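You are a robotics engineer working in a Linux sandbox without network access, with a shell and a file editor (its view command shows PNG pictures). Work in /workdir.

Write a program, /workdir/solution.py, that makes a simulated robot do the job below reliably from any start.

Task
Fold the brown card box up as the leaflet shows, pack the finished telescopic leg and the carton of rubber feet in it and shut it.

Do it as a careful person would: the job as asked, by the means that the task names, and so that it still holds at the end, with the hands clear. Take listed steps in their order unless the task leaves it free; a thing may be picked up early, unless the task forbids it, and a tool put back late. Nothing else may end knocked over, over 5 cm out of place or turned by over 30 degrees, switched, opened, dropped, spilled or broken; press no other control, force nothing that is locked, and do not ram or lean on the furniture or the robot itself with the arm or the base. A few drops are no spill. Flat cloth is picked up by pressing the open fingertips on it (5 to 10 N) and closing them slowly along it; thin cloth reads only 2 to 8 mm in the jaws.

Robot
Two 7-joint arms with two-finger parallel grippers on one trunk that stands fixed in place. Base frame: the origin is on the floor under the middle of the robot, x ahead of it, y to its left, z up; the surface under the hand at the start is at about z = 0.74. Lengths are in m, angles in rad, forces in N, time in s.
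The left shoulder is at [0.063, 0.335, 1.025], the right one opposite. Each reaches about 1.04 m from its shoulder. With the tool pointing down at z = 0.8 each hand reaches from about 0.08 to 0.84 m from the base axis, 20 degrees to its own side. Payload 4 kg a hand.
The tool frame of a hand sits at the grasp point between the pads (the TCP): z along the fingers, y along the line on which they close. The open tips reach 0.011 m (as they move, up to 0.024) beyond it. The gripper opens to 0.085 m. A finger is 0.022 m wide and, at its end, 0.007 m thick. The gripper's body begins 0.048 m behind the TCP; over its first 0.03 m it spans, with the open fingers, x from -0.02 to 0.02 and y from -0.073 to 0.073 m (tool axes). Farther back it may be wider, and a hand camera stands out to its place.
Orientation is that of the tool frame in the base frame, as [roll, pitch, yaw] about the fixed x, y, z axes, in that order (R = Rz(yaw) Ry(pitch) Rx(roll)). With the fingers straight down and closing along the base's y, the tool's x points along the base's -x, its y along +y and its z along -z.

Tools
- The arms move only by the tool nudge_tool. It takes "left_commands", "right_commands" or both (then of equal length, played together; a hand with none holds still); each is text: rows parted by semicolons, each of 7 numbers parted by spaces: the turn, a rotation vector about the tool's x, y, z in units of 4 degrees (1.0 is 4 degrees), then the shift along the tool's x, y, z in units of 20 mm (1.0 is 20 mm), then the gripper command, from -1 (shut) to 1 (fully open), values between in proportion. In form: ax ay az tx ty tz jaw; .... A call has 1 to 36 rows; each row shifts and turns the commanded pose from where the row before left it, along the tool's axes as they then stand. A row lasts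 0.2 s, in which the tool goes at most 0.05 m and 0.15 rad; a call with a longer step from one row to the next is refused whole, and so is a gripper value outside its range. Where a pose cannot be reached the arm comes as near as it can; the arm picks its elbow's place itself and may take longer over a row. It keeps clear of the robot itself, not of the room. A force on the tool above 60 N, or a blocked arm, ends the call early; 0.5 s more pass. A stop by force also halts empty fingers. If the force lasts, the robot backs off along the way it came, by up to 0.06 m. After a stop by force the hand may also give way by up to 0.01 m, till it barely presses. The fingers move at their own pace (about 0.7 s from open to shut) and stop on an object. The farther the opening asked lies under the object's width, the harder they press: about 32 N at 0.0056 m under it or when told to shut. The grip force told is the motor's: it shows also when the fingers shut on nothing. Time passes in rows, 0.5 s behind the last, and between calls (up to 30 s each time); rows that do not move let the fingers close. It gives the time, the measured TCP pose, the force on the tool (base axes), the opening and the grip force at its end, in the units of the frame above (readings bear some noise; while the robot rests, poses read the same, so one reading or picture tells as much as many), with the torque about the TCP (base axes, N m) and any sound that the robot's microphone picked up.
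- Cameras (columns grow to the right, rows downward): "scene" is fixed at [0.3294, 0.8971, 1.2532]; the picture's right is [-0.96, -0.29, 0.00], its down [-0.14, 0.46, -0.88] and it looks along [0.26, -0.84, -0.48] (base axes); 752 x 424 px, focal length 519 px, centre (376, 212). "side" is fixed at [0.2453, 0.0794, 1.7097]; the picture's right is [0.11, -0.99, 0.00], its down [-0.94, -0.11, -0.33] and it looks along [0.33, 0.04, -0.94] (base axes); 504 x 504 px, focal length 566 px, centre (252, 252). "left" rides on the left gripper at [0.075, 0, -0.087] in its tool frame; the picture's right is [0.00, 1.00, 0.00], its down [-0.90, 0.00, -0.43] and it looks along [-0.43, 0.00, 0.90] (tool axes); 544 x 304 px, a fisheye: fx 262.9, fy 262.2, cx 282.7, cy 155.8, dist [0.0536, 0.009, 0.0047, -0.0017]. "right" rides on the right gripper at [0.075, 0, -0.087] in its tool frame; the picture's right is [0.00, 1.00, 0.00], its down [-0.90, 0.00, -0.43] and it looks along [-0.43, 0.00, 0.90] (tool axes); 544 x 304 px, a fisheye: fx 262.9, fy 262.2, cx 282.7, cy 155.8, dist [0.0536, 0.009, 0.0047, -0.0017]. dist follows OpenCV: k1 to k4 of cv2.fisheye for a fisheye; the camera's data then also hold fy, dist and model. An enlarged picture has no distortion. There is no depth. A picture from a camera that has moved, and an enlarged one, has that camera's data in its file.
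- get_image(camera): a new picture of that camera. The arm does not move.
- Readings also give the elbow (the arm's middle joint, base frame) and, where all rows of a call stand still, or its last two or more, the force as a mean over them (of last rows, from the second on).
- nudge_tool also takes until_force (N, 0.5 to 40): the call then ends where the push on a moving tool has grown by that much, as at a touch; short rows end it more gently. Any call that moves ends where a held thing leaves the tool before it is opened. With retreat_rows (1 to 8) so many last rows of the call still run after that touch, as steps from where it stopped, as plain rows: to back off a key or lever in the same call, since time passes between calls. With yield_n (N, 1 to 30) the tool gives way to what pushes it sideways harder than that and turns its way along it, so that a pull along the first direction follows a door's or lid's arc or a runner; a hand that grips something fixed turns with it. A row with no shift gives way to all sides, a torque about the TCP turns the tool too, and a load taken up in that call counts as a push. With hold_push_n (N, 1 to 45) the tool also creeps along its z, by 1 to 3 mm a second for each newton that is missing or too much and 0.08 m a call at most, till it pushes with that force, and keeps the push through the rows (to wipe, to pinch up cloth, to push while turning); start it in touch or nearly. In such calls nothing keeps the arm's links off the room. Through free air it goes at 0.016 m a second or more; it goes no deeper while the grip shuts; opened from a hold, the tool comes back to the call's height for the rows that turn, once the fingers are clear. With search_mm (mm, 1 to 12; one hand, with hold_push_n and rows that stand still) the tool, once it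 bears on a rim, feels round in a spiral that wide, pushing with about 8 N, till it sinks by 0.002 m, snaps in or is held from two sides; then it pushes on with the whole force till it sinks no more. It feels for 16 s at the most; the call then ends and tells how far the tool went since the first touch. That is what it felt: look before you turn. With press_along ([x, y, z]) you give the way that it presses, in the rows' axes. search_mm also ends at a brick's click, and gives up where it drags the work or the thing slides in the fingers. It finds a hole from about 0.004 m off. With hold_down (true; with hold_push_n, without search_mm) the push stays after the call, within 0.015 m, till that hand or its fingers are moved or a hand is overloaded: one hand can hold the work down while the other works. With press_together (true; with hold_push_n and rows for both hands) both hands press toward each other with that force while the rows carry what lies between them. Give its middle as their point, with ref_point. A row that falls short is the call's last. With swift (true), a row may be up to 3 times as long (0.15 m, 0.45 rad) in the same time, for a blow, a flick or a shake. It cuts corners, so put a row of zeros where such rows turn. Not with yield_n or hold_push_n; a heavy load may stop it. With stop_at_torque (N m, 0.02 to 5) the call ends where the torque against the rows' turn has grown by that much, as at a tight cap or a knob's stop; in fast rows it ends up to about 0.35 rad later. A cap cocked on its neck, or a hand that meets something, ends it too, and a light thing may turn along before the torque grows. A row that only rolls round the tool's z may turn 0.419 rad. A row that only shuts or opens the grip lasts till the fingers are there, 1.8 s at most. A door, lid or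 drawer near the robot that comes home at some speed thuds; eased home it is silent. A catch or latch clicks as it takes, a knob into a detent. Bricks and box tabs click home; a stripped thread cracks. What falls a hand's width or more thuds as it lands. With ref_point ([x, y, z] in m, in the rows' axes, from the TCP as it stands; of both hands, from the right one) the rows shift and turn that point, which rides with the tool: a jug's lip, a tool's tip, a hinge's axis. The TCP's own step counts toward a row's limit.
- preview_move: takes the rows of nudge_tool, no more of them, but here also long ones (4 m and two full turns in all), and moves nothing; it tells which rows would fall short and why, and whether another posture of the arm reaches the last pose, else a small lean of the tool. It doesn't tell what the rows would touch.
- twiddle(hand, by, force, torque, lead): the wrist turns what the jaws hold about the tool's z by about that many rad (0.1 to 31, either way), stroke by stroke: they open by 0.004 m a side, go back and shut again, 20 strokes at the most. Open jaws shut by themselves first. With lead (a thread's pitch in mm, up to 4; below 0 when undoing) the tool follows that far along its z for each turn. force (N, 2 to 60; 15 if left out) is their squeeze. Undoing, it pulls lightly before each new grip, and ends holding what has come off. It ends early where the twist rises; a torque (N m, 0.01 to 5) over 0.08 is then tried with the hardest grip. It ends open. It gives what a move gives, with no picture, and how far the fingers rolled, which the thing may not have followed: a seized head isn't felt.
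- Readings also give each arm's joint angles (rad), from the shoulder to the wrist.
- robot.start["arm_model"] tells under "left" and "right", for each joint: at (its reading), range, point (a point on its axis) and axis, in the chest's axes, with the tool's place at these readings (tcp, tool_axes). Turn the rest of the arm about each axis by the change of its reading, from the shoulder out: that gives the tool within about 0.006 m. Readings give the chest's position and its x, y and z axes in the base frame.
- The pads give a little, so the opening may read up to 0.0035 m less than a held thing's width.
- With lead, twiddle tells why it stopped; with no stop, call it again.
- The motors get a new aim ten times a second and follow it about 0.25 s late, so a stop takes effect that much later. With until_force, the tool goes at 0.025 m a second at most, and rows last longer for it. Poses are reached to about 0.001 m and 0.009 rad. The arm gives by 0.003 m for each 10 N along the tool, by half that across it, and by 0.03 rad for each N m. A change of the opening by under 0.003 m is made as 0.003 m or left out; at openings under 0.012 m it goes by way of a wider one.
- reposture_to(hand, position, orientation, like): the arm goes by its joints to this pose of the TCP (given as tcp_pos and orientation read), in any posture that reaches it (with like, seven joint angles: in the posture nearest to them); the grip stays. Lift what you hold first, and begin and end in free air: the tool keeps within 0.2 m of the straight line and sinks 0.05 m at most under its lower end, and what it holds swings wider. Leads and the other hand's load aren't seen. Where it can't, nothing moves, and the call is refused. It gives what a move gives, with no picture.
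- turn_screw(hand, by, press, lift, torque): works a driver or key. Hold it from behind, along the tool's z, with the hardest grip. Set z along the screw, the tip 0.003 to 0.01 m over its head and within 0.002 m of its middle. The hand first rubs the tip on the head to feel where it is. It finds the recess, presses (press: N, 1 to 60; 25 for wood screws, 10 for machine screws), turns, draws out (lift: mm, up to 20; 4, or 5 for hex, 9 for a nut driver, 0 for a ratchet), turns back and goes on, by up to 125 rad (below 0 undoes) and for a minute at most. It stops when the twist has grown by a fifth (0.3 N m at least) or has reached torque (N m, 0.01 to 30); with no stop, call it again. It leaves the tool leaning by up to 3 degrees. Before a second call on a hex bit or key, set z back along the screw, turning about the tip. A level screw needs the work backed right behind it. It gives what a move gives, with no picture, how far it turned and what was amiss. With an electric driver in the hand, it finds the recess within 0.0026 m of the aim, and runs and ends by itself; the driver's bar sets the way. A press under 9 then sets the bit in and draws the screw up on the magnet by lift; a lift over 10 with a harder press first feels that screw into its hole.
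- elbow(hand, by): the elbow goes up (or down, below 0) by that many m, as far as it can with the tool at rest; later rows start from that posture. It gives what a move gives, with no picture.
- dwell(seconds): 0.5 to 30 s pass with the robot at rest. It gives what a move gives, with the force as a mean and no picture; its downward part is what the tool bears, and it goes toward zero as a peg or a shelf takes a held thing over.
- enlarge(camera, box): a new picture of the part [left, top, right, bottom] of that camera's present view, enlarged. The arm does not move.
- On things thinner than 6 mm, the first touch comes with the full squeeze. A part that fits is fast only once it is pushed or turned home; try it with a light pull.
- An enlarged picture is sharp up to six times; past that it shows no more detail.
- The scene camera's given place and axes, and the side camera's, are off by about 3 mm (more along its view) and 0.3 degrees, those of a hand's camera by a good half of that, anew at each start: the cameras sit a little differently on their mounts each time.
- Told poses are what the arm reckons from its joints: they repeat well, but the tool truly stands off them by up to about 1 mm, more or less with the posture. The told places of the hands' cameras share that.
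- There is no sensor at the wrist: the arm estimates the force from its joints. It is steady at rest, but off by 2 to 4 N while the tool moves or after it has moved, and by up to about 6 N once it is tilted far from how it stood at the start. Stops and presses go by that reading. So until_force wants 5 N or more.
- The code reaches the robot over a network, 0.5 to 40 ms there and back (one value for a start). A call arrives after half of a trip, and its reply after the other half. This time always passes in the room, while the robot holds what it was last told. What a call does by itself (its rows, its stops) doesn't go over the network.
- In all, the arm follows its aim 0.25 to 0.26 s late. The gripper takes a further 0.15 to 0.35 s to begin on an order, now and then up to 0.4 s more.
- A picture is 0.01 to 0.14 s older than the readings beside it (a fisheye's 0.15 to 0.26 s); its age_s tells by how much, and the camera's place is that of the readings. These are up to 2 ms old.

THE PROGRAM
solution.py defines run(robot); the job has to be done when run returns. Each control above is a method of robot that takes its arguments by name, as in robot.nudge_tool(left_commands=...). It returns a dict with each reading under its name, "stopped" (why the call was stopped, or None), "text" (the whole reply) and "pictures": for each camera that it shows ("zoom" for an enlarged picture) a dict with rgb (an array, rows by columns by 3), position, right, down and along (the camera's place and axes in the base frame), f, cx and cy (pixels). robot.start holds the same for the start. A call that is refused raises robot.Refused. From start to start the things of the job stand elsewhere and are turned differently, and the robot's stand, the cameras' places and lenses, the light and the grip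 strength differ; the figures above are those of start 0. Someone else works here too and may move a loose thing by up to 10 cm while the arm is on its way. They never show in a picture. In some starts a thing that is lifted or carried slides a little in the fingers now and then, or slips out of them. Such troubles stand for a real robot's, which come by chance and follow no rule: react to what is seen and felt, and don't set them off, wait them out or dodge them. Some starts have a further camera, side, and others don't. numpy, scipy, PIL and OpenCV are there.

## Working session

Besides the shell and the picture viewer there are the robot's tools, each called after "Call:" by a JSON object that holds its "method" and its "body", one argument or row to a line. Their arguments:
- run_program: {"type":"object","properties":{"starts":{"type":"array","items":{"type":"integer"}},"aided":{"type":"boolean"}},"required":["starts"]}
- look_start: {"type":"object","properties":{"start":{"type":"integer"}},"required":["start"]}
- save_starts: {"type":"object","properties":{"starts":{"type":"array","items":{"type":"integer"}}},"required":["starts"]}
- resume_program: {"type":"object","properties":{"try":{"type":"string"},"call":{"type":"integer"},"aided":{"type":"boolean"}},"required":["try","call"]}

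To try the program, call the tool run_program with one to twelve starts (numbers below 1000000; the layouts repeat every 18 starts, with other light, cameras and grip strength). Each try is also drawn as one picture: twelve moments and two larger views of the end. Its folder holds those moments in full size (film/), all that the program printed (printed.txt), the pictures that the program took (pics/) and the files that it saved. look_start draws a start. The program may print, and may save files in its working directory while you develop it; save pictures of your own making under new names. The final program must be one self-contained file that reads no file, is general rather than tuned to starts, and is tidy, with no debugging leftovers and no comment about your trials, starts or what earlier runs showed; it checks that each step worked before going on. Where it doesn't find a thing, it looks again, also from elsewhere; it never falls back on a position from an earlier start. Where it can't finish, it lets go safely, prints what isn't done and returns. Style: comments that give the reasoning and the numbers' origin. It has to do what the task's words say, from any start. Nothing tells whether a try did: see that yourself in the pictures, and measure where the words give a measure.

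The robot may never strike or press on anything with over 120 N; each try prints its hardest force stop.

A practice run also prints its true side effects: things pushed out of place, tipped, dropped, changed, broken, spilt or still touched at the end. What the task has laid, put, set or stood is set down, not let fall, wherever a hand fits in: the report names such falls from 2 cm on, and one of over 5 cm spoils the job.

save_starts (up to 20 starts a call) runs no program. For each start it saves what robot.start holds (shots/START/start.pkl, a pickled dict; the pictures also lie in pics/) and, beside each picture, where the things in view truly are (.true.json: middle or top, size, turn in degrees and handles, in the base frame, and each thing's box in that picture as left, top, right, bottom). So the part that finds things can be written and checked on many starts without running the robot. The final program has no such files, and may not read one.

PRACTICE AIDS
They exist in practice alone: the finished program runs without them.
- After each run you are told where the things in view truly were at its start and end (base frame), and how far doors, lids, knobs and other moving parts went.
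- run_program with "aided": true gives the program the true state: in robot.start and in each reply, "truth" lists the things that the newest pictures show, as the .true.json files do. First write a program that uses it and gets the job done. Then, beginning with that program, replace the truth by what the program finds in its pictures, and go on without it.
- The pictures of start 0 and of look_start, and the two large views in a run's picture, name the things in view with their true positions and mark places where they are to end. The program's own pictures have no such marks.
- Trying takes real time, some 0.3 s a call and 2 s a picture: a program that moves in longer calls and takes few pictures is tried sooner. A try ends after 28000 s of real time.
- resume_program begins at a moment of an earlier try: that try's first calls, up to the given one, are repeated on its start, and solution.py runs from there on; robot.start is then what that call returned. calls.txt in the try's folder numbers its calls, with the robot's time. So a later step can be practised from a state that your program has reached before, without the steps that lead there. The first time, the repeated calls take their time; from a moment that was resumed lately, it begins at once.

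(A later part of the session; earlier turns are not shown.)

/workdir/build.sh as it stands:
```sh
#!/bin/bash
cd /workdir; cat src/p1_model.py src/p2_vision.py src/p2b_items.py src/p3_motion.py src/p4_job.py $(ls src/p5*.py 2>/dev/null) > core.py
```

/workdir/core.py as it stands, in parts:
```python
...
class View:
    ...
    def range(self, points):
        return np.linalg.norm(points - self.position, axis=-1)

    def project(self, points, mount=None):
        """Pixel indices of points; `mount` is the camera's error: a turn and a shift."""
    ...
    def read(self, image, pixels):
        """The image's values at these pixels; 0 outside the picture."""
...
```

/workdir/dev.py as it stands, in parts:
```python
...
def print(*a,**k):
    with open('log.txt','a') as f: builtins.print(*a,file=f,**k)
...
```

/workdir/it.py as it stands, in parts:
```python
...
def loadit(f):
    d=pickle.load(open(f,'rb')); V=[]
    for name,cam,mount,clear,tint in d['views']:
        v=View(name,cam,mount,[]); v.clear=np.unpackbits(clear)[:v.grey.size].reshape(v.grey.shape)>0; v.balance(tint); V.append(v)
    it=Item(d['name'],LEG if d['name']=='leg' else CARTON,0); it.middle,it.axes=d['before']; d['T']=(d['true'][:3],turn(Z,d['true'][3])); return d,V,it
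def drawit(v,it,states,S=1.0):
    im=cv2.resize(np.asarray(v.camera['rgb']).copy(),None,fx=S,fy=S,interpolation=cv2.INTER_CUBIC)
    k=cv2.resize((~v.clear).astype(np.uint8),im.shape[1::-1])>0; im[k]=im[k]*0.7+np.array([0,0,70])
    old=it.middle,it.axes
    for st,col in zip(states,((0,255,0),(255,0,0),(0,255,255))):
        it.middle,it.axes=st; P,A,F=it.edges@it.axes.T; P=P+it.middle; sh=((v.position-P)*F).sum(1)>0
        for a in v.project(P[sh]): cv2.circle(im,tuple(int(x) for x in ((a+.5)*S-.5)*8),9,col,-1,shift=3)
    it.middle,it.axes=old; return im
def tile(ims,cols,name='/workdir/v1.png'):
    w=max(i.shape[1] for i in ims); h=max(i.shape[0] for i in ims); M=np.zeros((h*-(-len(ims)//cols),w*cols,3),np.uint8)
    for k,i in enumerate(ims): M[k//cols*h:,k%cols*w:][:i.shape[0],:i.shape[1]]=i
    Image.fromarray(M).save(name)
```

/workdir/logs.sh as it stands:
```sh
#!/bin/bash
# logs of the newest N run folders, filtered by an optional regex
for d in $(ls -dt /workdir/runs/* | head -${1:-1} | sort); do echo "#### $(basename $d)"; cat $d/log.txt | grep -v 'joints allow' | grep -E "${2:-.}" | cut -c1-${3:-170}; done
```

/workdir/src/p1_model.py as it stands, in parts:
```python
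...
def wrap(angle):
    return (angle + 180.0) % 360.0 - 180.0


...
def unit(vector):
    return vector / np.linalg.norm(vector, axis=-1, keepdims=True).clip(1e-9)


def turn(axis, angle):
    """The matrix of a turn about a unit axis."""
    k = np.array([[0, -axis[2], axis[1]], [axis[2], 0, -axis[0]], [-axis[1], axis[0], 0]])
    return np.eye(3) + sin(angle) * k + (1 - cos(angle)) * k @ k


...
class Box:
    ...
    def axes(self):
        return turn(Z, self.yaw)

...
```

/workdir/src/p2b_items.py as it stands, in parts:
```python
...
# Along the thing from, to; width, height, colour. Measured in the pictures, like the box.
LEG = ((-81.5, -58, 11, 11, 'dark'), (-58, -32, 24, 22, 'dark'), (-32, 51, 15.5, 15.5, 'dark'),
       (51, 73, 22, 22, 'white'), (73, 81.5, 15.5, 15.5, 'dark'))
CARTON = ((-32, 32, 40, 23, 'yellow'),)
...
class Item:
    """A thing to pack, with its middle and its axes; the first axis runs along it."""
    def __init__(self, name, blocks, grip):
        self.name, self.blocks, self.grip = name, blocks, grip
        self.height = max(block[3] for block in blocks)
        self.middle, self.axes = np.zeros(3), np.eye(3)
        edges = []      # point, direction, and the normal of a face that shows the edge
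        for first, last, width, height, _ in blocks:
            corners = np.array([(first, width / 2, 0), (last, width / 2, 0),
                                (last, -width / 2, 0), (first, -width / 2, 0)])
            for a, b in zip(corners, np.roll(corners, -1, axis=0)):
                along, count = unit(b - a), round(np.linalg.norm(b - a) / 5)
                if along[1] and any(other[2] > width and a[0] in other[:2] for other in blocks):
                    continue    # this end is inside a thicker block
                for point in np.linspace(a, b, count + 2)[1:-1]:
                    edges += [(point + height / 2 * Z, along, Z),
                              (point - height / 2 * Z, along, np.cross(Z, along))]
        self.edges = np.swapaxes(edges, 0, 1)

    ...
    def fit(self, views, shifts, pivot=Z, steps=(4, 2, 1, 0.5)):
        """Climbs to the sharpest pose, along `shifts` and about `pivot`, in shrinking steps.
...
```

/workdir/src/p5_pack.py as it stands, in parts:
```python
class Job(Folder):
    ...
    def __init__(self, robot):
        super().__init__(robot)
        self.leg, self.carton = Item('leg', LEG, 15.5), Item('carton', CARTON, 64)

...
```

Call:
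{"method": "run_program", "body": {
  "starts": [1,2,3,4],
  "aided": true
}}

```text
start 1: the program ran to its end; ended at 267 s after 187 calls; force stops 0; side effects: none; picture: runs/055_start1/film.png
truly, at the start (base frame, m): brown card box middle [0.38, 0.163, 0.741], turned -61.0 degrees; finished telescopic leg middle [0.449, -0.098, 0.76], turned 22.0 degrees; brown card box inside top [0.382, 0.164, 0.743], turned -61.0 degrees; carton of rubber feet middle [0.469, -0.157, 0.76], turned 22.0 degrees; order board middle [0.467, -0.126, 0.752], turned -68.0 degrees; brown card box left back ear middle [0.401, 0.316, 0.741], turned to 0.0 degrees (shut 90.0, open 0.0); brown card box left lid wing middle [0.486, 0.351, 0.741], turned to 0.0 degrees (shut 90.0, open 0.0); brown card box back wall middle [0.461, 0.209, 0.741], turned to -0.0 degrees (shut 90.0, open 0.0); brown card box lid middle [0.538, 0.252, 0.741], turned to -0.0 degrees (shut 90.0, open 0.0); brown card box right side middle [0.44, 0.056, 0.741], turned to -0.0 degrees (shut 90.0, open 0.0); brown card box left side middle [0.32, 0.271, 0.741], turned to 0.0 degrees (shut 90.0, open 0.0); brown card box right front ear middle [0.359, 0.011, 0.741], turned to -0.0 degrees (shut 90.0, open 0.0); brown card box lid flap middle [0.611, 0.293, 0.741], turned to 0.0 degrees (shut 90.0, open 0.0); brown card box right back ear middle [0.521, 0.101, 0.741], turned to 0.0 degrees (shut 90.0, open 0.0); brown card box right lid wing middle [0.595, 0.156, 0.741], turned to 0.0 degrees (shut 90.0, open 0.0); brown card box left front ear middle [0.239, 0.225, 0.741], turned to -0.0 degrees (shut 90.0, open 0.0)
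truly, at the end (base frame, m): brown card box middle [0.38, 0.163, 0.741], turned -61.0 degrees; finished telescopic leg middle [0.45, -0.102, 0.76], turned 20.0 degrees; brown card box inside top [0.382, 0.164, 0.743], turned -61.0 degrees; carton of rubber feet middle [0.468, -0.156, 0.76], turned 22.0 degrees; order board middle [0.466, -0.124, 0.752], turned -68.0 degrees; brown card box right front ear middle [0.359, 0.011, 0.741], turned to -0.0 degrees (shut 90.0, open 0.0); brown card box right side middle [0.44, 0.056, 0.741], turned to -0.0 degrees (shut 90.0, open 0.0); brown card box right back ear middle [0.521, 0.101, 0.741], turned to 0.0 degrees (shut 90.0, open 0.0); brown card box left back ear middle [0.401, 0.316, 0.741], turned to 0.0 degrees (shut 90.0, open 0.0); brown card box left side middle [0.32, 0.271, 0.741], turned to 0.0 degrees (shut 90.0, open 0.0); brown card box left lid wing middle [0.486, 0.351, 0.741], turned to 0.0 degrees (shut 90.0, open 0.0); brown card box front wall middle [0.299, 0.118, 0.741], turned to -0.0 degrees (shut 90.0, open 0.0); brown card box wall top middle [0.273, 0.103, 0.741], turned to -0.0 degrees (shut 90.0, open 0.0); brown card box inner wall middle [0.247, 0.089, 0.741], turned to -0.0 degrees (shut 90.0, open 0.0); brown card box left front ear middle [0.239, 0.225, 0.741], turned to -0.0 degrees (shut 90.0, open 0.0); brown card box right lid wing middle [0.595, 0.156, 0.741], turned to 0.0 degrees (shut 90.0, open 0.0)
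truly, parts that move: brown card box left back ear turns from 90 (shut) to 0 (open) degrees: 0 at the start, 0 to 0 on the way, 0 at the end; brown card box left lid wing turns from 90 (shut) to 0 (open) degrees: 0 at the start, 0 to 0 on the way, 0 at the end; brown card box back wall turns from 90 (shut) to 0 (open) degrees: -0 at the start, -0 to -0 on the way, -0 at the end; brown card box lid turns from 90 (shut) to 0 (open) degrees: -0 at the start, -0 to -0 on the way, -0 at the end; brown card box right side turns from 90 (shut) to 0 (open) degrees: -0 at the start, -0 to -0 on the way, -0 at the end; brown card box left side turns from 90 (shut) to 0 (open) degrees: 0 at the start, 0 to 0 on the way, 0 at the end; brown card box right front ear turns from 90 (shut) to 0 (open) degrees: -0 at the start, -0 to -0 on the way, -0 at the end; brown card box lid flap turns from 90 (shut) to 0 (open) degrees: 0 at the start, 0 to 0 on the way, 0 at the end

start 2: the program ran to its end; ended at 94 s after 50 calls; force stops 0; side effects: none; picture: runs/055_start2/film.png
truly, at the start (base frame, m): brown card box middle [0.564, 0.173, 0.741], turned -9.0 degrees; finished telescopic leg middle [0.588, -0.169, 0.76], turned -26.0 degrees; brown card box inside top [0.565, 0.174, 0.743], turned -9.0 degrees; carton of rubber feet middle [0.557, -0.223, 0.76], turned -26.0 degrees; brown card box left back ear middle [0.458, 0.284, 0.741], turned to 0.0 degrees (shut 90.0, open 0.0); order board middle [0.579, -0.2, 0.752], turned -116.0 degrees; brown card box left side middle [0.443, 0.192, 0.741], turned to -0.0 degrees (shut 90.0, open 0.0); brown card box back wall middle [0.579, 0.265, 0.741], turned to -0.0 degrees (shut 90.0, open 0.0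); brown card box left lid wing middle [0.483, 0.372, 0.741], turned to 0.0 degrees (shut 90.0, open 0.0); brown card box lid middle [0.593, 0.352, 0.741], turned to -0.0 degrees (shut 90.0, open 0.0); brown card box left front ear middle [0.428, 0.101, 0.741], turned to -0.0 degrees (shut 90.0, open 0.0); brown card box front wall middle [0.55, 0.081, 0.741], turned to -0.0 degrees (shut 90.0, open 0.0); brown card box wall top middle [0.545, 0.051, 0.741], turned to -0.0 degrees (shut 90.0, open 0.0); brown card box inner wall middle [0.54, 0.022, 0.741], turned to 0.0 degrees (shut 90.0, open 0.0); brown card box right back ear middle [0.701, 0.245, 0.741], turned to 0.0 degrees (shut 90.0, open 0.0); brown card box lid flap middle [0.606, 0.434, 0.741], turned to 0.0 degrees (shut 90.0, open 0.0)
truly, at the end (base frame, m): brown card box middle [0.564, 0.173, 0.741], turned -9.0 degrees; finished telescopic leg middle [0.588, -0.166, 0.76], turned -26.0 degrees; brown card box inside top [0.565, 0.174, 0.743], turned -9.0 degrees; carton of rubber feet middle [0.557, -0.222, 0.76], turned -26.0 degrees; brown card box inner wall middle [0.54, 0.022, 0.741], turned to 0.0 degrees (shut 90.0, open 0.0); brown card box wall top middle [0.545, 0.051, 0.741], turned to -0.0 degrees (shut 90.0, open 0.0); brown card box lid middle [0.593, 0.352, 0.741], turned to -0.0 degrees (shut 90.0, open 0.0); brown card box front wall middle [0.55, 0.081, 0.741], turned to -0.0 degrees (shut 90.0, open 0.0); brown card box right front ear middle [0.671, 0.062, 0.741], turned to -0.0 degrees (shut 90.0, open 0.0); brown card box lid flap middle [0.606, 0.434, 0.741], turned to 0.0 degrees (shut 90.0, open 0.0); brown card box back wall middle [0.579, 0.265, 0.741], turned to -0.0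 degrees (shut 90.0, open 0.0); brown card box left lid wing middle [0.483, 0.372, 0.741], turned to 0.0 degrees (shut 90.0, open 0.0); brown card box right lid wing middle [0.704, 0.337, 0.741], turned to 0.0 degrees (shut 90.0, open 0.0); order board middle [0.579, -0.199, 0.752], turned -116.0 degrees; brown card box left back ear middle [0.458, 0.284, 0.741], turned to 0.0 degrees (shut 90.0, open 0.0); brown card box right back ear middle [0.701, 0.245, 0.741], turned to 0.0 degrees (shut 90.0, open 0.0)
truly, parts that move: brown card box left back ear turns from 90 (shut) to 0 (open) degrees: 0 at the start, 0 to 0 on the way, 0 at the end; brown card box left side turns from 90 (shut) to 0 (open) degrees: -0 at the start, -0 to -0 on the way, -0 at the end; brown card box back wall turns from 90 (shut) to 0 (open) degrees: -0 at the start, -0 to -0 on the way, -0 at the end; brown card box left lid wing turns from 90 (shut) to 0 (open) degrees: 0 at the start, 0 to 0 on the way, 0 at the end; brown card box lid turns from 90 (shut) to 0 (open) degrees: -0 at the start, -0 to -0 on the way, -0 at the end; brown card box left front ear turns from 90 (shut) to 0 (open) degrees: -0 at the start, -0 to -0 on the way, -0 at the end; brown card box front wall turns from 90 (shut) to 0 (open) degrees: -0 at the start, -0 to -0 on the way, -0 at the end; brown card box wall top turns from 90 (shut) to 0 (open) degrees: -0 at the start, -0 to -0 on the way, -0 at the end

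start 3: the program ran to its end; ended at 85 s after 45 calls; force stops 0; side effects: none; picture: runs/055_start3/film.png
truly, at the start (base frame, m): brown card box middle [0.427, 0.155, 0.741], turned -84.0 degrees; finished telescopic leg middle [0.339, -0.197, 0.76], turned 91.0 degrees; brown card box inside top [0.429, 0.155, 0.743], turned -84.0 degrees; carton of rubber feet middle [0.401, -0.199, 0.76], turned 91.0 degrees; brown card box left back ear middle [0.506, 0.287, 0.741], turned to 0.0 degrees (shut 90.0, open 0.0); brown card box left side middle [0.414, 0.277, 0.741], turned to 0.0 degrees (shut 90.0, open 0.0); brown card box back wall middle [0.52, 0.164, 0.741], turned to -0.0 degrees (shut 90.0, open 0.0); brown card box left lid wing middle [0.599, 0.285, 0.741], turned to 0.0 degrees (shut 90.0, open 0.0); brown card box lid middle [0.607, 0.174, 0.741], turned to -0.0 degrees (shut 90.0, open 0.0); brown card box left front ear middle [0.322, 0.267, 0.741], turned to -0.0 degrees (shut 90.0, open 0.0); brown card box front wall middle [0.334, 0.145, 0.741], turned to -0.0 degrees (shut 90.0, open 0.0); order board middle [0.371, -0.19, 0.752], turned 1.0 degrees; brown card box wall top middle [0.305, 0.142, 0.741], turned to -0.0 degrees (shut 90.0, open 0.0); brown card box right back ear middle [0.532, 0.042, 0.741], turned to 0.0 degrees (shut 90.0, open 0.0); brown card box lid flap middle [0.69, 0.182, 0.741], turned to 0.0 degrees (shut 90.0, open 0.0); brown card box right side middle [0.44, 0.032, 0.741], turned to 0.0 degrees (shut 90.0, open 0.0)
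truly, at the end (base frame, m): brown card box middle [0.427, 0.155, 0.741], turned -84.0 degrees; finished telescopic leg middle [0.35, -0.157, 0.765], turned 92.0 degrees; brown card box inside top [0.429, 0.155, 0.743], turned -84.0 degrees; carton of rubber feet middle [0.401, -0.199, 0.76], turned 91.0 degrees; brown card box right side middle [0.44, 0.032, 0.741], turned to 0.0 degrees (shut 90.0, open 0.0); brown card box right back ear middle [0.532, 0.042, 0.741], turned to 0.0 degrees (shut 90.0, open 0.0); brown card box left back ear middle [0.506, 0.287, 0.741], turned to 0.0 degrees (shut 90.0, open 0.0); brown card box left side middle [0.414, 0.277, 0.741], turned to 0.0 degrees (shut 90.0, open 0.0); brown card box right front ear middle [0.348, 0.023, 0.741], turned to -0.0 degrees (shut 90.0, open 0.0); brown card box back wall middle [0.52, 0.164, 0.741], turned to -0.0 degrees (shut 90.0, open 0.0); brown card box left lid wing middle [0.599, 0.285, 0.741], turned to 0.0 degrees (shut 90.0, open 0.0); brown card box left front ear middle [0.322, 0.267, 0.741], turned to -0.0 degrees (shut 90.0, open 0.0); brown card box front wall middle [0.334, 0.145, 0.741], turned to -0.0 degrees (shut 90.0, open 0.0); brown card box right lid wing middle [0.622, 0.063, 0.741], turned to 0.0 degrees (shut 90.0, open 0.0); brown card box wall top middle [0.305, 0.142, 0.741], turned to -0.0 degrees (shut 90.0, open 0.0); order board middle [0.371, -0.19, 0.752], turned 1.0 degrees
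truly, parts that move: brown card box left back ear turns from 90 (shut) to 0 (open) degrees: 0 at the start, 0 to 0 on the way, 0 at the end; brown card box left side turns from 90 (shut) to 0 (open) degrees: 0 at the start, 0 to 0 on the way, 0 at the end; brown card box back wall turns from 90 (shut) to 0 (open) degrees: -0 at the start, -0 to -0 on the way, -0 at the end; brown card box left lid wing turns from 90 (shut) to 0 (open) degrees: 0 at the start, 0 to 0 on the way, 0 at the end; brown card box lid turns from 90 (shut) to 0 (open) degrees: -0 at the start, -0 to -0 on the way, -0 at the end; brown card box left front ear turns from 90 (shut) to 0 (open) degrees: -0 at the start, -0 to -0 on the way, -0 at the end; brown card box front wall turns from 90 (shut) to 0 (open) degrees: -0 at the start, -0 to -0 on the way, -0 at the end; brown card box wall top turns from 90 (shut) to 0 (open) degrees: -0 at the start, -0 to -0 on the way, -0 at the end

start 4: the program ran to its end; ended at 175 s after 127 calls; force stops 0; side effects: none; picture: runs/055_start4/film.png
truly, at the start (base frame, m): brown card box middle [0.415, 0.147, 0.741], turned -67.0 degrees; finished telescopic leg middle [0.424, -0.157, 0.76], turned 75.0 degrees; brown card box inside top [0.417, 0.147, 0.743], turned -67.0 degrees; carton of rubber feet middle [0.483, -0.177, 0.76], turned 75.0 degrees; order board middle [0.457, -0.159, 0.752], turned -15.0 degrees; brown card box left lid wing middle [0.541, 0.321, 0.741], turned to 0.0 degrees (shut 90.0, open 0.0); brown card box left back ear middle [0.452, 0.296, 0.741], turned to 0.0 degrees (shut 90.0, open 0.0); brown card box lid middle [0.582, 0.217, 0.741], turned to -0.0 degrees (shut 90.0, open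 0.0); brown card box lid flap middle [0.659, 0.25, 0.741], turned to 0.0 degrees (shut 90.0, open 0.0); brown card box back wall middle [0.501, 0.183, 0.741], turned to -0.0 degrees (shut 90.0, open 0.0); brown card box left side middle [0.367, 0.26, 0.741], turned to 0.0 degrees (shut 90.0, open 0.0); brown card box right lid wing middle [0.628, 0.115, 0.741], turned to 0.0 degrees (shut 90.0, open 0.0); brown card box right front ear middle [0.378, -0.003, 0.741], turned to -0.0 degrees (shut 90.0, open 0.0); brown card box right side middle [0.463, 0.033, 0.741], turned to 0.0 degrees (shut 90.0, open 0.0); box leaflet middle [0.819, 0.177, 0.873], turned -98.0 degrees; brown card box right back ear middle [0.548, 0.069, 0.741], turned to 0.0 degrees (shut 90.0, open 0.0)
truly, at the end (base frame, m): brown card box middle [0.415, 0.147, 0.741], turned -67.0 degrees; finished telescopic leg middle [0.448, 0.163, 0.754], turned 113.0 degrees; brown card box inside top [0.417, 0.147, 0.743], turned -67.0 degrees; carton of rubber feet middle [0.407, 0.143, 0.754], turned 113.0 degrees; brown card box front wall middle [0.329, 0.11, 0.741], turned to -0.0 degrees (shut 90.0, open 0.0); brown card box back wall middle [0.501, 0.183, 0.741], turned to 0.0 degrees (shut 90.0, open 0.0); brown card box wall top middle [0.302, 0.099, 0.741], turned to -0.0 degrees (shut 90.0, open 0.0); brown card box right side middle [0.463, 0.033, 0.742], turned to 0.0 degrees (shut 90.0, open 0.0); brown card box left side middle [0.367, 0.26, 0.742], turned to 0.0 degrees (shut 90.0, open 0.0); brown card box inner wall middle [0.274, 0.087, 0.741], turned to -0.0 degrees (shut 90.0, open 0.0); brown card box right front ear middle [0.378, -0.003, 0.742], turned to -0.0 degrees (shut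 90.0, open 0.0); brown card box left front ear middle [0.282, 0.224, 0.742], turned to -0.0 degrees (shut 90.0, open 0.0); brown card box right back ear middle [0.548, 0.069, 0.742], turned to 0.0 degrees (shut 90.0, open 0.0); brown card box left back ear middle [0.452, 0.296, 0.742], turned to 0.0 degrees (shut 90.0, open 0.0); brown card box lid middle [0.582, 0.217, 0.741], turned to -0.0 degrees (shut 90.0, open 0.0); brown card box right lid wing middle [0.628, 0.115, 0.741], turned to 0.0 degrees (shut 90.0, open 0.0)
truly, parts that move: brown card box left lid wing turns from 90 (shut) to 0 (open) degrees: 0 at the start, 0 to 0 on the way, 0 at the end; brown card box left back ear turns from 90 (shut) to 0 (open) degrees: 0 at the start, 0 to 0 on the way, 0 at the end; brown card box lid turns from 90 (shut) to 0 (open) degrees: -0 at the start, -0 to -0 on the way, -0 at the end; brown card box lid flap turns from 90 (shut) to 0 (open) degrees: 0 at the start, 0 to 0 on the way, 0 at the end; brown card box back wall turns from 90 (shut) to 0 (open) degrees: -0 at the start, -0 to -0 on the way, 0 at the end; brown card box left side turns from 90 (shut) to 0 (open) degrees: 0 at the start, 0 to 0 on the way, 0 at the end; brown card box right lid wing turns from 90 (shut) to 0 (open) degrees: 0 at the start, 0 to 0 on the way, 0 at the end; brown card box right front ear turns from 90 (shut) to 0 (open) degrees: -0 at the start, -0 to -0 on the way, -0 at the end
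```

```bash
cd /workdir; ./logs.sh 4 . 130 | awk '/^####/{n=0} {n++; if(n<30) print}'
```

```text
#### 055_start1
survey [380.3 165.1  29.3] [1.1 1.3 0.1] [  0.2 729.5] -37.0
== step leg packed call 14 t=38 real=28
   leg search 20 58 true [449. -98. 760. 202.   0.] err [ 1. -1. -2. -4.  0.]
   leg search 26 51 true [449. -98. 760. 202.   0.] err [-5. -1. -2.  2.  0.]
   leg fit 26 48 true [449. -98. 760. 202.   0.] err [-2. -1. -3.  0.  0.]
   leg fit 30 51 true [449. -98. 760. 202.   0.] err [ 1.  -0.5 -3.  -0.5  0. ]
   leg fit 37 32 true [433. -37. 796. 119.   0.] err [-1.8  4.3 -7.   0.3  1.5]
PRINT leg packed: the leg has shifted in the fingers
   leg search 55 58 true [449. -98. 760. 202.   0.] err [ 1. -1. -2. -4.  0.]
   leg search 61 48 true [449. -98. 760. 202.   0.] err [-5. -1. -2.  2.  0.]
   leg fit 61 48 true [449. -98. 760. 202.   0.] err [ 1.   0.5 -1.5 -0.5  0. ]
   leg fit 65 51 true [449. -98. 760. 202.   0.] err [ 1.   0.  -1.5 -1.   0. ]
   leg fit 72 32 true [434. -39. 795. 120.   0.] err [ 0.3  0.4  3.  -0.8  4.5]
PRINT leg packed: the leg has shifted in the fingers
   leg search 90 58 true [450. -99. 760. 201.   0.] err [ 0.  0. -2. -3.  0.]
   leg search 96 47 true [450. -99. 760. 201.   0.] err [-3. -6. -2. -3.  0.]
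   leg fit 96 48 true [450. -99. 760. 201.   0.] err [ 0.   0.  -2.5 -0.5  0. ]
   leg fit 100 51 true [450. -99. 760. 201.   0.] err [ 1.  -0.5 -2.5 -0.5  0. ]
   leg fit 107 32 true [433. -38. 795. 119.   0.] err [1.3 0.4 3.5 0.2 4.5]
PRINT leg packed: the leg has shifted in the fingers
   leg search 125 58 true [450. -99. 760. 200.   0.] err [ 0.  0. -2. -2.  0.]
   leg search 131 48 true [450. -99. 760. 200.   0.] err [-3. -6. -2. -2.  0.]
   leg fit 131 47 true [450. -99. 760. 200.   0.] err [ 0.5  0.  -2.   0.5  0. ]
   leg fit 135 53 true [450. -99. 760. 200.   0.] err [ 0.5 -0.5 -2.   0.5  0. ]
   leg fit 142 41 true [434. -38. 794. 120.   0.] err [-1.8  3.2 -2.  -0.8  2. ]
  loc 148 [380.1 163.7  29.2] err [0.3 0.2 0.1] hits 325 0.83 x1
   leg fit 148 27 true [381. 160. 822. 120.   2.] err [-0.8  4.2 -3.  -0.8 -1.5]
PRINT leg packed: the leg has shifted in the fingers
#### 055_start2
survey [564.5 172.5  81. ] [-0.5 -0.2  0. ] [  0.  919.3] -100.0
== step leg packed call 14 t=39 real=24
   leg search 20 63 true [ 588. -169.  760.  154.    0.] err [ 0. -2. -2. -4.  0.]
   leg search 26 69 true [ 588. -169.  760.  154.    0.] err [ 3.  1. -2.  2.  0.]
   leg fit 26 53 true [ 588. -169.  760.  154.    0.] err [ 0.   0.  -3.5  0.   0. ]
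   leg fit 30 57 true [ 588. -169.  760.  154.    0.] err [ 0.5  0.  -3.5  0.   0. ]
   leg fit 37 35 true [579. -35. 796. 171.   0.] err [  3.2  -2.2 -11.5   0.    6.5]
PRINT leg packed: the leg has shifted in the fingers
  TEXT 44 right hand out of reach, approached as far as the arm can: row 13 (row 13: joint 7 at its end (1 is at the shoulder); sh
PRINT leg packed: out of reach
  TEXT 46 right hand out of reach, approached as far as the arm can: row 1 (row 1: joint 7 at its end (1 is at the shoulder); shor
PRINT leg packed: out of reach
  TEXT 48 right hand out of reach, approached as far as the arm can: row 1 (row 1: joint 7 at its end (1 is at the shoulder); shor
PRINT leg packed: out of reach
  TEXT 50 right hand out of reach, approached as far as the arm can: row 1 (row 1: joint 7 at its end (1 is at the shoulder); shor
PRINT leg packed: out of reach
Traceback (most recent call last):
  File "/workdir/dbg.py", line 138, in packonly
    j.persist(name,attempt,True); log('  worst',*['%s %.0f%s@%d'%(a,*b) for a,b in p.worst.items()])
    ~~~~~~~~~^^^^^^^^^^^^^^^^^^^
  File "/workdir/core.py", line 1078, in persist
    raise Failed(name)
core.Failed: leg packed
crash 50 R(-195 -60 171)F(-2 0 2)w0G20  box 0 1 1 0 
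#### 055_start3
survey [426.5 155.    6. ] [-0.5  0.  -0. ] [  0.2 745.9] -91.0
== step leg packed call 14 t=39 real=29
   leg search 20 39 true [ 339. -197.  760.  271.    0.] err [ 0. -1. -2. -1.  0.]
   leg search 26 65 true [ 339. -197.  760.  271.    0.] err [ 0. -4. -2. -1.  0.]
   leg fit 26 50 true [ 339. -197.  760.  271.    0.] err [ 0.5  0.  -2.   0.5  0. ]
   leg fit 30 55 true [ 339. -197.  760.  271.    0.] err [ 0.5  0.5 -2.   0.   0. ]
  STOP 35 stopped in row 5 (right hand): the held thing left the tool; the commanded pose is now the measured one
PRINT leg packed: stopped in row 5 (right hand): the held thing left the tool; the commanded pose is now the measured one
  TEXT 39 right hand out of reach, approached as far as the arm can: row 26 (row 26: joint 6, 7 at its end (1 is at the shoulder);
PRINT leg packed: out of reach
  TEXT 41 right hand out of reach, approached as far as the arm can: row 1 (row 1: joint 6, 7 at its end (1 is at the shoulder); s
PRINT leg packed: out of reach
  TEXT 43 right hand out of reach, approached as far as the arm can: row 1 (row 1: joint 6, 7 at its end (1 is at the shoulder); s
PRINT leg packed: out of reach
  TEXT 45 right hand out of reach, approached as far as the arm can: row 1 (row 1: joint 6, 7 at its end (1 is at the shoulder); s
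PRINT leg packed: out of reach
Traceback (most recent call last):
  File "/workdir/dbg.py", line 138, in packonly
    j.persist(name,attempt,True); log('  worst',*['%s %.0f%s@%d'%(a,*b) for a,b in p.worst.items()])
    ~~~~~~~~~^^^^^^^^^^^^^^^^^^^
  File "/workdir/core.py", line 1078, in persist
    raise Failed(name)
core.Failed: leg packed
crash 45 R(12 -139 199)F(2 2 2)w0G21  box 0 -0 1 0 
#### 055_start4
survey [415.2 147.3  22.7] [ 0.1  0.3 -0.2] [  0.1 699.5] -46.0
== step leg packed call 14 t=39 real=30
   leg search 20 51 true [ 424. -157.  760.  255.    0.] err [-1. -2. -2. -3.  0.]
   leg search 26 63 true [ 424. -157.  760.  255.    0.] err [-1. -5. -2. -3.  0.]
   leg fit 26 50 true [ 424. -157.  760.  255.    0.] err [-0.5 -1.5 -1.   0.   0. ]
   leg fit 30 53 true [ 424. -157.  760.  255.    0.] err [-0.5 -3.  -1.   0.   0. ]
   leg fit 37 45 true [420. -60. 795. 292.   0.] err [ 2.2 -5.4 -7.   0.7  2. ]
  loc 43 [414.6 147.4  22.7] err [-0.4  0.6 -0.2] hits 345 0.99 x1
   leg fit 43 39 true [414. 153. 826. 293.   2.] err [ 1.9 -7.4 -9.6 -0.3 -0.5]
PRINT leg packed: the leg has shifted in the fingers
   leg search 61 49 true [ 424. -157.  760.  255.    0.] err [-1. -2. -2. -3.  0.]
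   leg search 67 63 true [ 424. -157.  760.  255.    0.] err [ 2. -5. -2. -3.  0.]
   leg fit 67 48 true [ 424. -157.  760.  255.    0.] err [-0.5 -0.5 -0.5 -0.5  0. ]
   leg fit 71 52 true [ 424. -157.  760.  255.    0.] err [-0.5 -2.5 -0.5 -0.5  0. ]
   leg fit 78 51 true [420. -60. 794. 292.   0.] err [ 0.7 -2.2 -2.5  0.7  1.5]
  loc 84 [414.6 147.2  22.8] err [-0.5  0.4 -0.2] hits 333 1.00 x1
   leg fit 84 50 true [414. 150. 822. 293.   2.] err [ 0.6 -2.7 -3.  -0.3 -2. ]
  loc 91 [414.4 147.3  22.7] err [-0.6  0.6 -0.2] hits 183 1.00 x1
   leg fit 91 50 true [448. 163. 754. 293.   0.] err [ 0.7 -1.4  0.  -0.2  0. ]
  worst gap 251@89 joint 26lj4@56 elbowy -342@24 j6 31@73
== step carton packed call 91 t=138 real=94
   carton search 97 55 true [ 483. -177.  760.  255.    0.] err [ 0.  0. -2. -3.  0.]
   carton search 103 27 true [ 483. -177.  760.  255.    0.] err [ 9. -3. -2. 15.  0.]
   carton fit 103 52 true [ 483. -177.  760.  255.    0.] err [ 0.  -0.5  0.   0.5  0. ]
   carton fit 107 52 true [ 483. -177.  760.  255.    0.] err [0. 0. 0. 0. 0.]
   carton fit 114 58 true [458. -58. 794. 293.   0.] err [-1.2 -0.1 -0.5 -0.3  5. ]
  loc 120 [414.9 146.8  22.8] err [-0.3 -0.1 -0.1] hits 339 0.98 x1
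   carton fit 120 45 true [415. 147. 820. 293.   5.] err [ 1.5  1.2  3.3 -0.3  2.5]
```

```bash
cd /workdir; python - <<'EOF'
from it import *
ims=[]
for f in ('1/it037f','1/it148f','2/it037f','4/it043f','4/it120f','4/it030f'):
    d,V,it=loadit(f'runs/055_start{f}.pkl')
    im=drawit(V[0],it,[d['before'],d['after']],2.0); ims.append(im[:,350:780])
tile(ims,3)
EOF
```

```text
(no output)
```

View /workdir/v1.png

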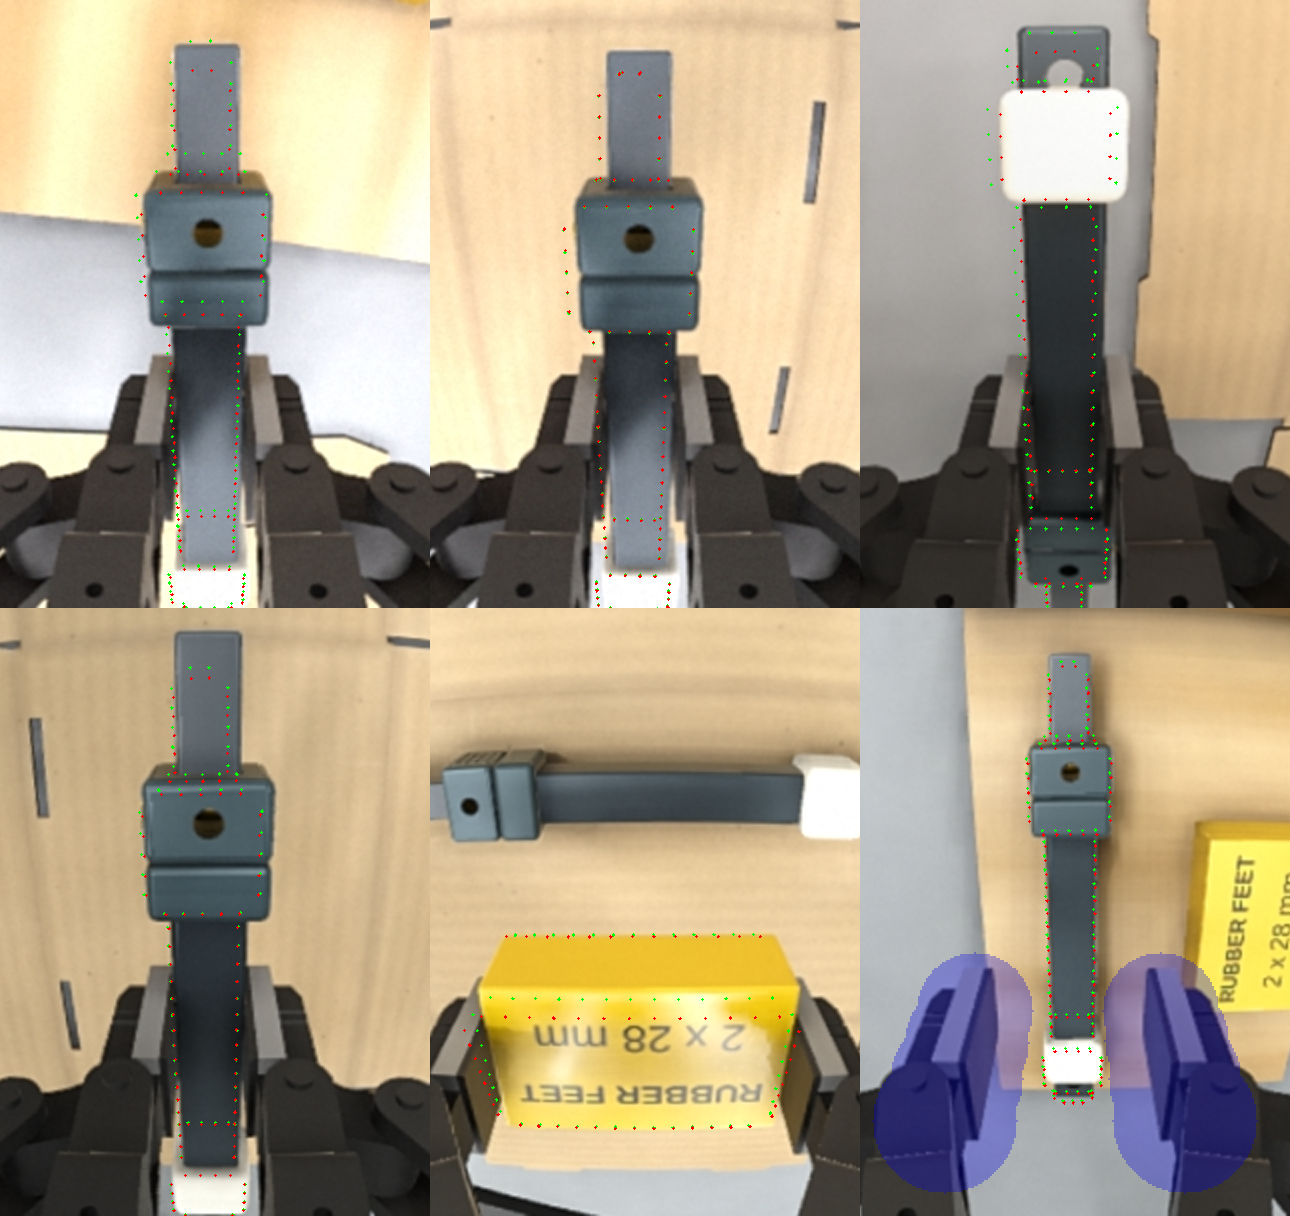

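```bash
cd /workdir; cat > t_dims.py <<'EOF'
from it import *
import glob
fs=sorted(glob.glob('runs/055_start*/it*f.pkl')+glob.glob('runs/054_start7/it44[48]f.pkl'))
D=[]
for f in fs:
    try: d,V,it=loadit(f)
    except Exception as e: continue
    if d['name']=='leg' and abs(d['true'][2]-760)<1: D.append((f,d,V))
print(len(D))
ims=[]
for f,d,V in [D[k] for k in (1,9,11,13)]:
    v=V[0]; c,A=d['after']; c=c.copy()
    for z in (771,766.5):
        a,b=np.meshgrid(np.arange(-95,95,.15),np.arange(20,-20,-.25)); P=np.array([*d['true'][:2],z])+a[...,None]*A[:,0]+b[...,None]*A[:,1]
        im=v.read(np.asarray(v.camera['rgb']),v.project(P)).astype(np.uint8)
        for k in range(-90,91,10): x=int((k+95)/.15); im[:14 if k%50 else 28,x]=(255,0,0)
        for k in (-11,-8,0,8,11): y=int((20-k)/.25); im[y,::6]=(0,255,0)
        ims.append(im)
tile(ims,1)
EOF
python t_dims.py
```

```text
18
```

View /workdir/v1.png

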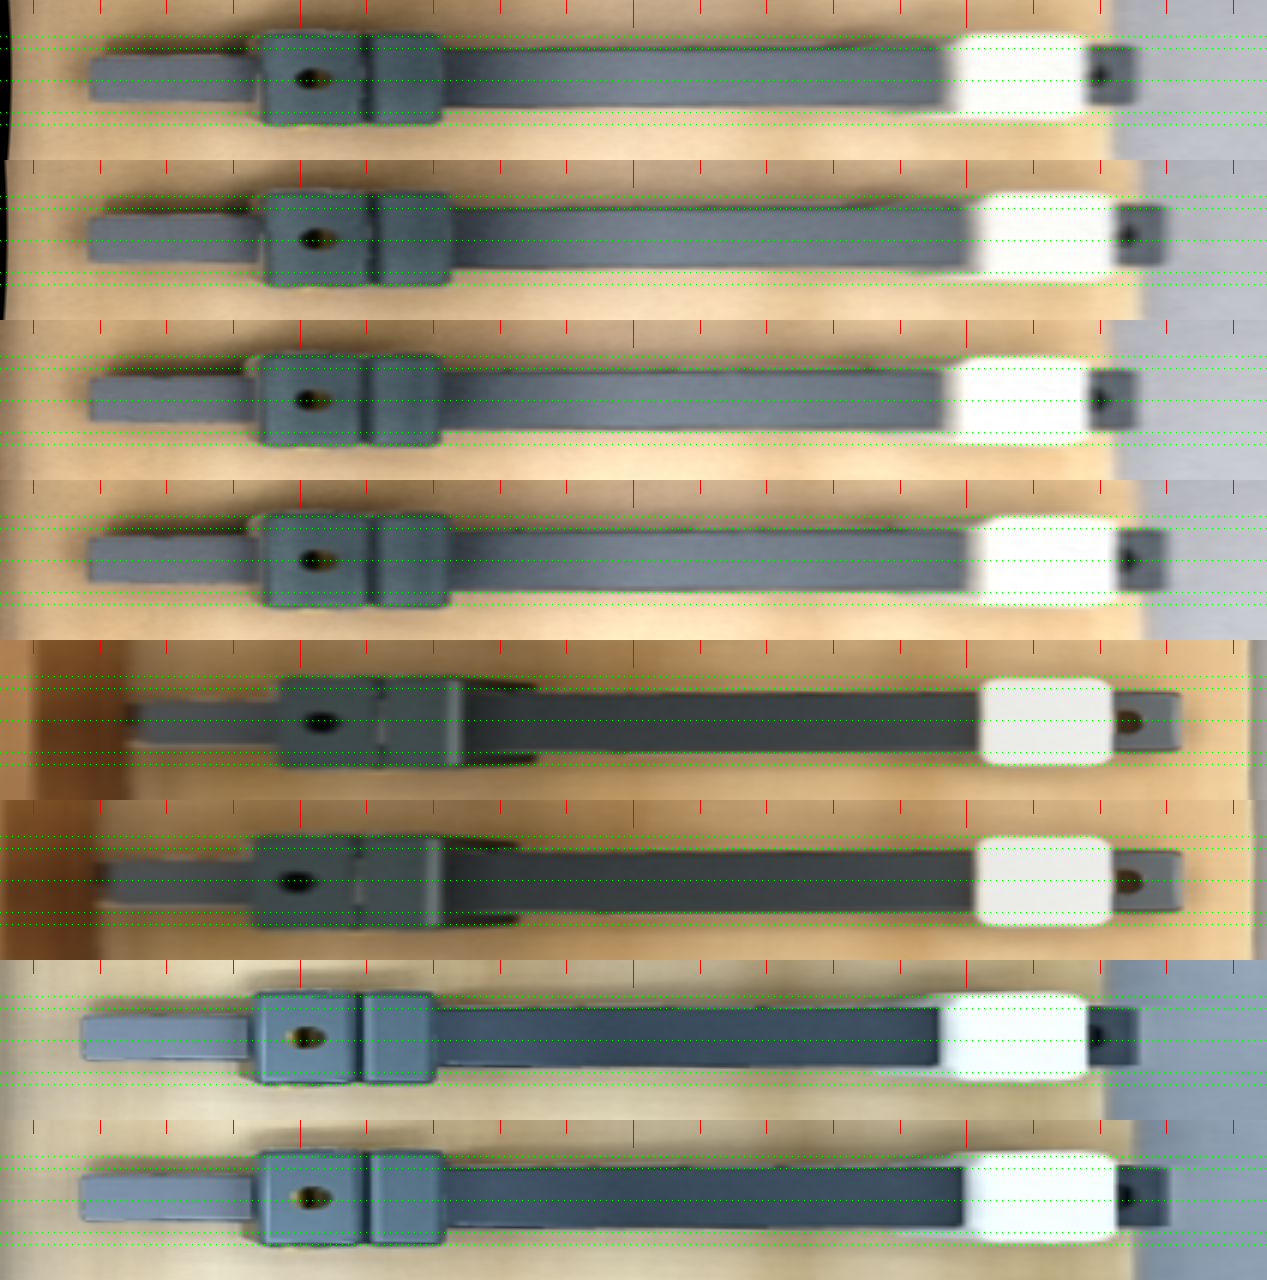

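```bash
cd /workdir; python - <<'EOF'
p='/workdir/src/p2b_items.py'; s=open(p).read()
s=s.replace("""LEG = ((-81.5, -58, 11, 11, 'dark'), (-58, -32, 24, 22, 'dark'), (-32, 51, 15.5, 15.5, 'dark'),
       (51, 73, 22, 22, 'white'), (73, 81.5, 15.5, 15.5, 'dark'))""","""LEG = ((-82, -56, 11, 11, 'dark'), (-56, -29, 22, 22, 'dark'), (-29, 51.5, 14.5, 14.5, 'dark'),
       (51.5, 71.5, 22, 22, 'white'), (71.5, 82, 14.5, 14.5, 'dark'))""")
s=s.replace("along, count = unit(b - a), round(np.linalg.norm(b - a) / 5)","along, count = unit(b - a), 8    # as many on the short edges, which fix the length")
open(p,'w').write(s)
p='/workdir/src/p5_pack.py'; s=open(p).read()
s=s.replace("Item('leg', LEG, 15.5)","Item('leg', LEG, 14.5)")
open(p,'w').write(s)
EOF
./build.sh; cat > t_hand.py <<'EOF'
from it import *
import glob,sys
fs=sorted(glob.glob('runs/055_start*/it*f.pkl'))
rng=np.random.default_rng(0)
for f in fs:
    d,V,it=loadit(f); T=d['true']
    if T[2]<785:
        if len(V)==2 and 'table' in sys.argv:
            s=it.fit(V,(X,Y,Z)); print(f[9:],d['name'],'%.2f'%s,it.middle-T[:3],'%.1f'%(wrap(2*(it.yaw-T[3]))/2))
        continue
    (across,down),along=d['a']; m0,a0=it.middle.copy(),it.axes.copy(); out=[]
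    for dx,dz,th in ((0,0,0),(10,0,0),(-10,0,0),(0,-8,0),(0,0,10),(0,0,-10),(15,-5,5)):
        it.middle=m0+dx*across+dz*down; it.axes=turn(along,th)@a0
        s=it.fit(V,(across,along,down),along,steps=(6,4,2,1,.5)); e=it.middle-T[:3]
        out.append('%2.0f:%3.0f%3.0f%3.0f'%(100*s,e@across,e@down,np.degrees(np.arcsin(it.axes[:,2]@across))))
    print(f[14:-4],d['name'][0],T[4],*out,sep=' |')
EOF
python t_hand.py table
```

```text
start1/it026f.pkl leg 0.49 [ 0.5  0.  -2. ] 0.0
1/it037f |l |0.0 |43:  1  5-10 |43:  1  5-10 |43:  1  5-10 |43:  1  5-10 |43:  1  5-10 |43:  1  5-10 |43:  1  5-10
start1/it061f.pkl leg 0.48 [ 0.5  0.  -1.5] -0.5
1/it072f |l |0.0 |44:  1  6-10 |44:  1  6-10 |44:  1  6-10 |44:  1  6-10 |44:  1  6-10 |44:  1  6-10 |44:  1  6-10
start1/it096f.pkl leg 0.47 [ 0.  0. -2.] -0.5
1/it107f |l |0.0 |45:  1  6-10 |45:  1  6 -9 |45:  1  6 -9 |45:  1  6 -9 |45:  1  6 -9 |45:  1  6 -9 |36:-15 -2-23
start1/it131f.pkl leg 0.47 [ 0.   0.  -1.5] 0.5
1/it142f |l |0.0 |45:  1  6 -9 |45:  1  6 -9 |45:  1  6 -9 |45:  1  6 -9 |45:  1  6 -9 |45:  1  6-10 |45:  1  6 -9
1/it148f |l |2.0 |45:  1  6 -9 |45:  1  6 -9 |35:-23 16-15 |44: -0  1 -2 |45:  1  6 -9 |45:  1  6-10 |45:  1  6 -9
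start1/it172f.pkl leg 0.49 [ 0.   0.5 -2.5] -0.5
1/it183f |l |0.0 |45:  0  7 -9 |45:  0  7 -9 |45:  0  7 -9 |45:  0  7 -9 |45:  0  7 -9 |45:  0  7 -9 |45:  0  7 -9
start2/it026f.pkl leg 0.56 [ 0.  0. -1.] 0.0
2/it037f |l |0.0 |52:  0  3  0 |52:  0  3  1 |52:  0  3  0 |52:  0  3  0 |52:  0  3  1 |52:  0  3  0 |52:  0  3  1
start3/it026f.pkl leg 0.54 [ 0.5  2.  -1. ] 0.0
start4/it026f.pkl leg 0.53 [ 0.   0.5 -1. ] 0.0
4/it037f |l |0.0 |37:  2 19 -1 |47:  2  8-10 |46:-19 -6-29 |47:  2  8-10 |47:  2  8-10 |47:  2  8-10 |47:  2  8-10
4/it043f |l |2.0 |48:  1  7-10 |48:  1  7-10 |48:  1  7-10 |48:  1  7-10 |48:  1  7-10 |48:  1  7-10 |48:  1  7-10
start4/it067f.pkl leg 0.50 [ 0.   1.5 -1. ] 0.0
4/it078f |l |0.0 |46:  1  0 -2 |48:  2  6-11 |45:-29  4-27 |48:  2  6-10 |48:  2  6-11 |48:  2  6-11 |48:  2  6-11
4/it084f |l |2.0 |47:  1  8-10 |47:  1  8-10 |49:  0  1 -2 |47:  1  8-10 |47:  1  8-10 |47:  1  8-10 |47:  1  8-10
start4/it103f.pkl carton 0.52 [ 0.5 -1.   1.5] 0.5
4/it114f |c |0.0 |57: -0 -0 -8 |59:  4 -2 27 |62: -1  0 -4 |59:  4 -2 27 |62: -1  0 -4 |59:  4 -2 27 |57: -0 -0 -8
4/it120f |c |5.0 |50: -6 12-12 |61: -1  1  1 |53: -0  1 -7 |61: -1  1  1 |45:  4 -7-16 |52: -4 13 27 |61: -1  1  1
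```

```bash
cd /workdir; cat > t_hand.py <<'EOF'
from it import *
import glob,sys
fs=sorted(glob.glob('runs/05[5-9]_start*/it*f.pkl'))
for f in fs:
    d,V,it=loadit(f); T=d['true']
    if T[2]<785: continue
    v=V[0]; right,dn,al=v.axes; across=unit(-0.90*dn-0.43*al); down=unit(-0.43*dn+0.90*al); along=right
    tcp=v.position-75*across+87*down
    # hide all but the part on the camera's side of the fingers
    row=v.project(tcp+(14 if d['name']=='leg' else -40)*across+12*down)[1]; v.clear[:]=True; v.clear[int(row):]=False
    m0,a0=it.middle.copy(),it.axes.copy(); out=[]
    for dx,dz,th in ((0,0,0),(10,0,0),(-10,0,0),(0,-8,0),(0,0,10),(0,0,-10),(15,-5,5)):
        it.middle=m0+dx*across+dz*down; it.axes=turn(along,th)@a0
        s=it.fit(V,(across,along,down),along*0,steps=(6,4,2,1,.5)); e=it.middle-T[:3]
        out.append('%2.0f:%3.0f%3.0f'%(100*s,e@across,e@down))
    print(f[14:-4],d['name'][0],T[4],*out,sep=' |')
EOF
python t_hand.py
```

```text
1/it037f |l |0.0 |43: -0 -1 |43: -0 -1 |43: -0 -1 |43: -0 -1 |40:  1  6 |41: -0 -9 |43: -0  3
1/it072f |l |0.0 |44: -1 -1 |44: -1 -1 |44: -1 -1 |44: -1 -1 |40:  1  6 |42: -0-10 |43: -0  3
1/it107f |l |0.0 |43: -1 -0 |43: -1 -0 |43: -1 -0 |43: -1 -0 |40:  1  6 |41: -0 -9 |44: -0  3
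1/it142f |l |0.0 |42: -1 -1 |42: -1 -1 |42: -1 -1 |42: -1 -1 |39:  1  6 |34:  1 18 |43: -0  3
1/it148f |l |2.0 |43: -0  1 |43: -0  1 |34:-25 -0 |43: -0  1 |39:  2  7 |41:  0 -8 |42:  0  5
1/it183f |l |0.0 |44: -1  0 |44: -1  0 |44: -1  0 |44: -1  0 |40:  0  7 |42: -1 -9 |44: -1  3
2/it037f |l |0.0 |44:  0  2 |44:  0  2 |44:  0  2 |44:  0  2 |41:  3 12 |42: -1 -9 |44:  1  6
4/it037f |l |0.0 |40:  1 -2 |40:  1 -2 |40:  1 -2 |40:  1 -2 |35:  1  2 |39:  2-11 |40:  1  3
4/it043f |l |2.0 |41:  0 -4 |41:  0 -4 |41:  0 -4 |41:  0 -4 |41:  1  6 |33:  3  5 |42:  0  1
4/it078f |l |0.0 |40:  1 -2 |40:  1 -2 |29:-25 20 |40:  1 -2 |39:  2  5 |35: -2 -5 |40:  1  2
4/it084f |l |2.0 |43:  0 -1 |43:  0 -1 |34:-31 20 |43:  0 -1 |39:  2  9 |39:  1 -8 |43:  1  6
4/it114f |c |0.0 |63: -1  1 |63: -1  1 |63: -1  1 |50: 10  3 |52: -0 -1 |53:  6  3 |61: -1  1
4/it120f |c |5.0 |55:-10 18 |55: -1  1 |55:-10 18 |55: -1  1 |45: -4  9 |52: -2  1 |49: -8 15
```

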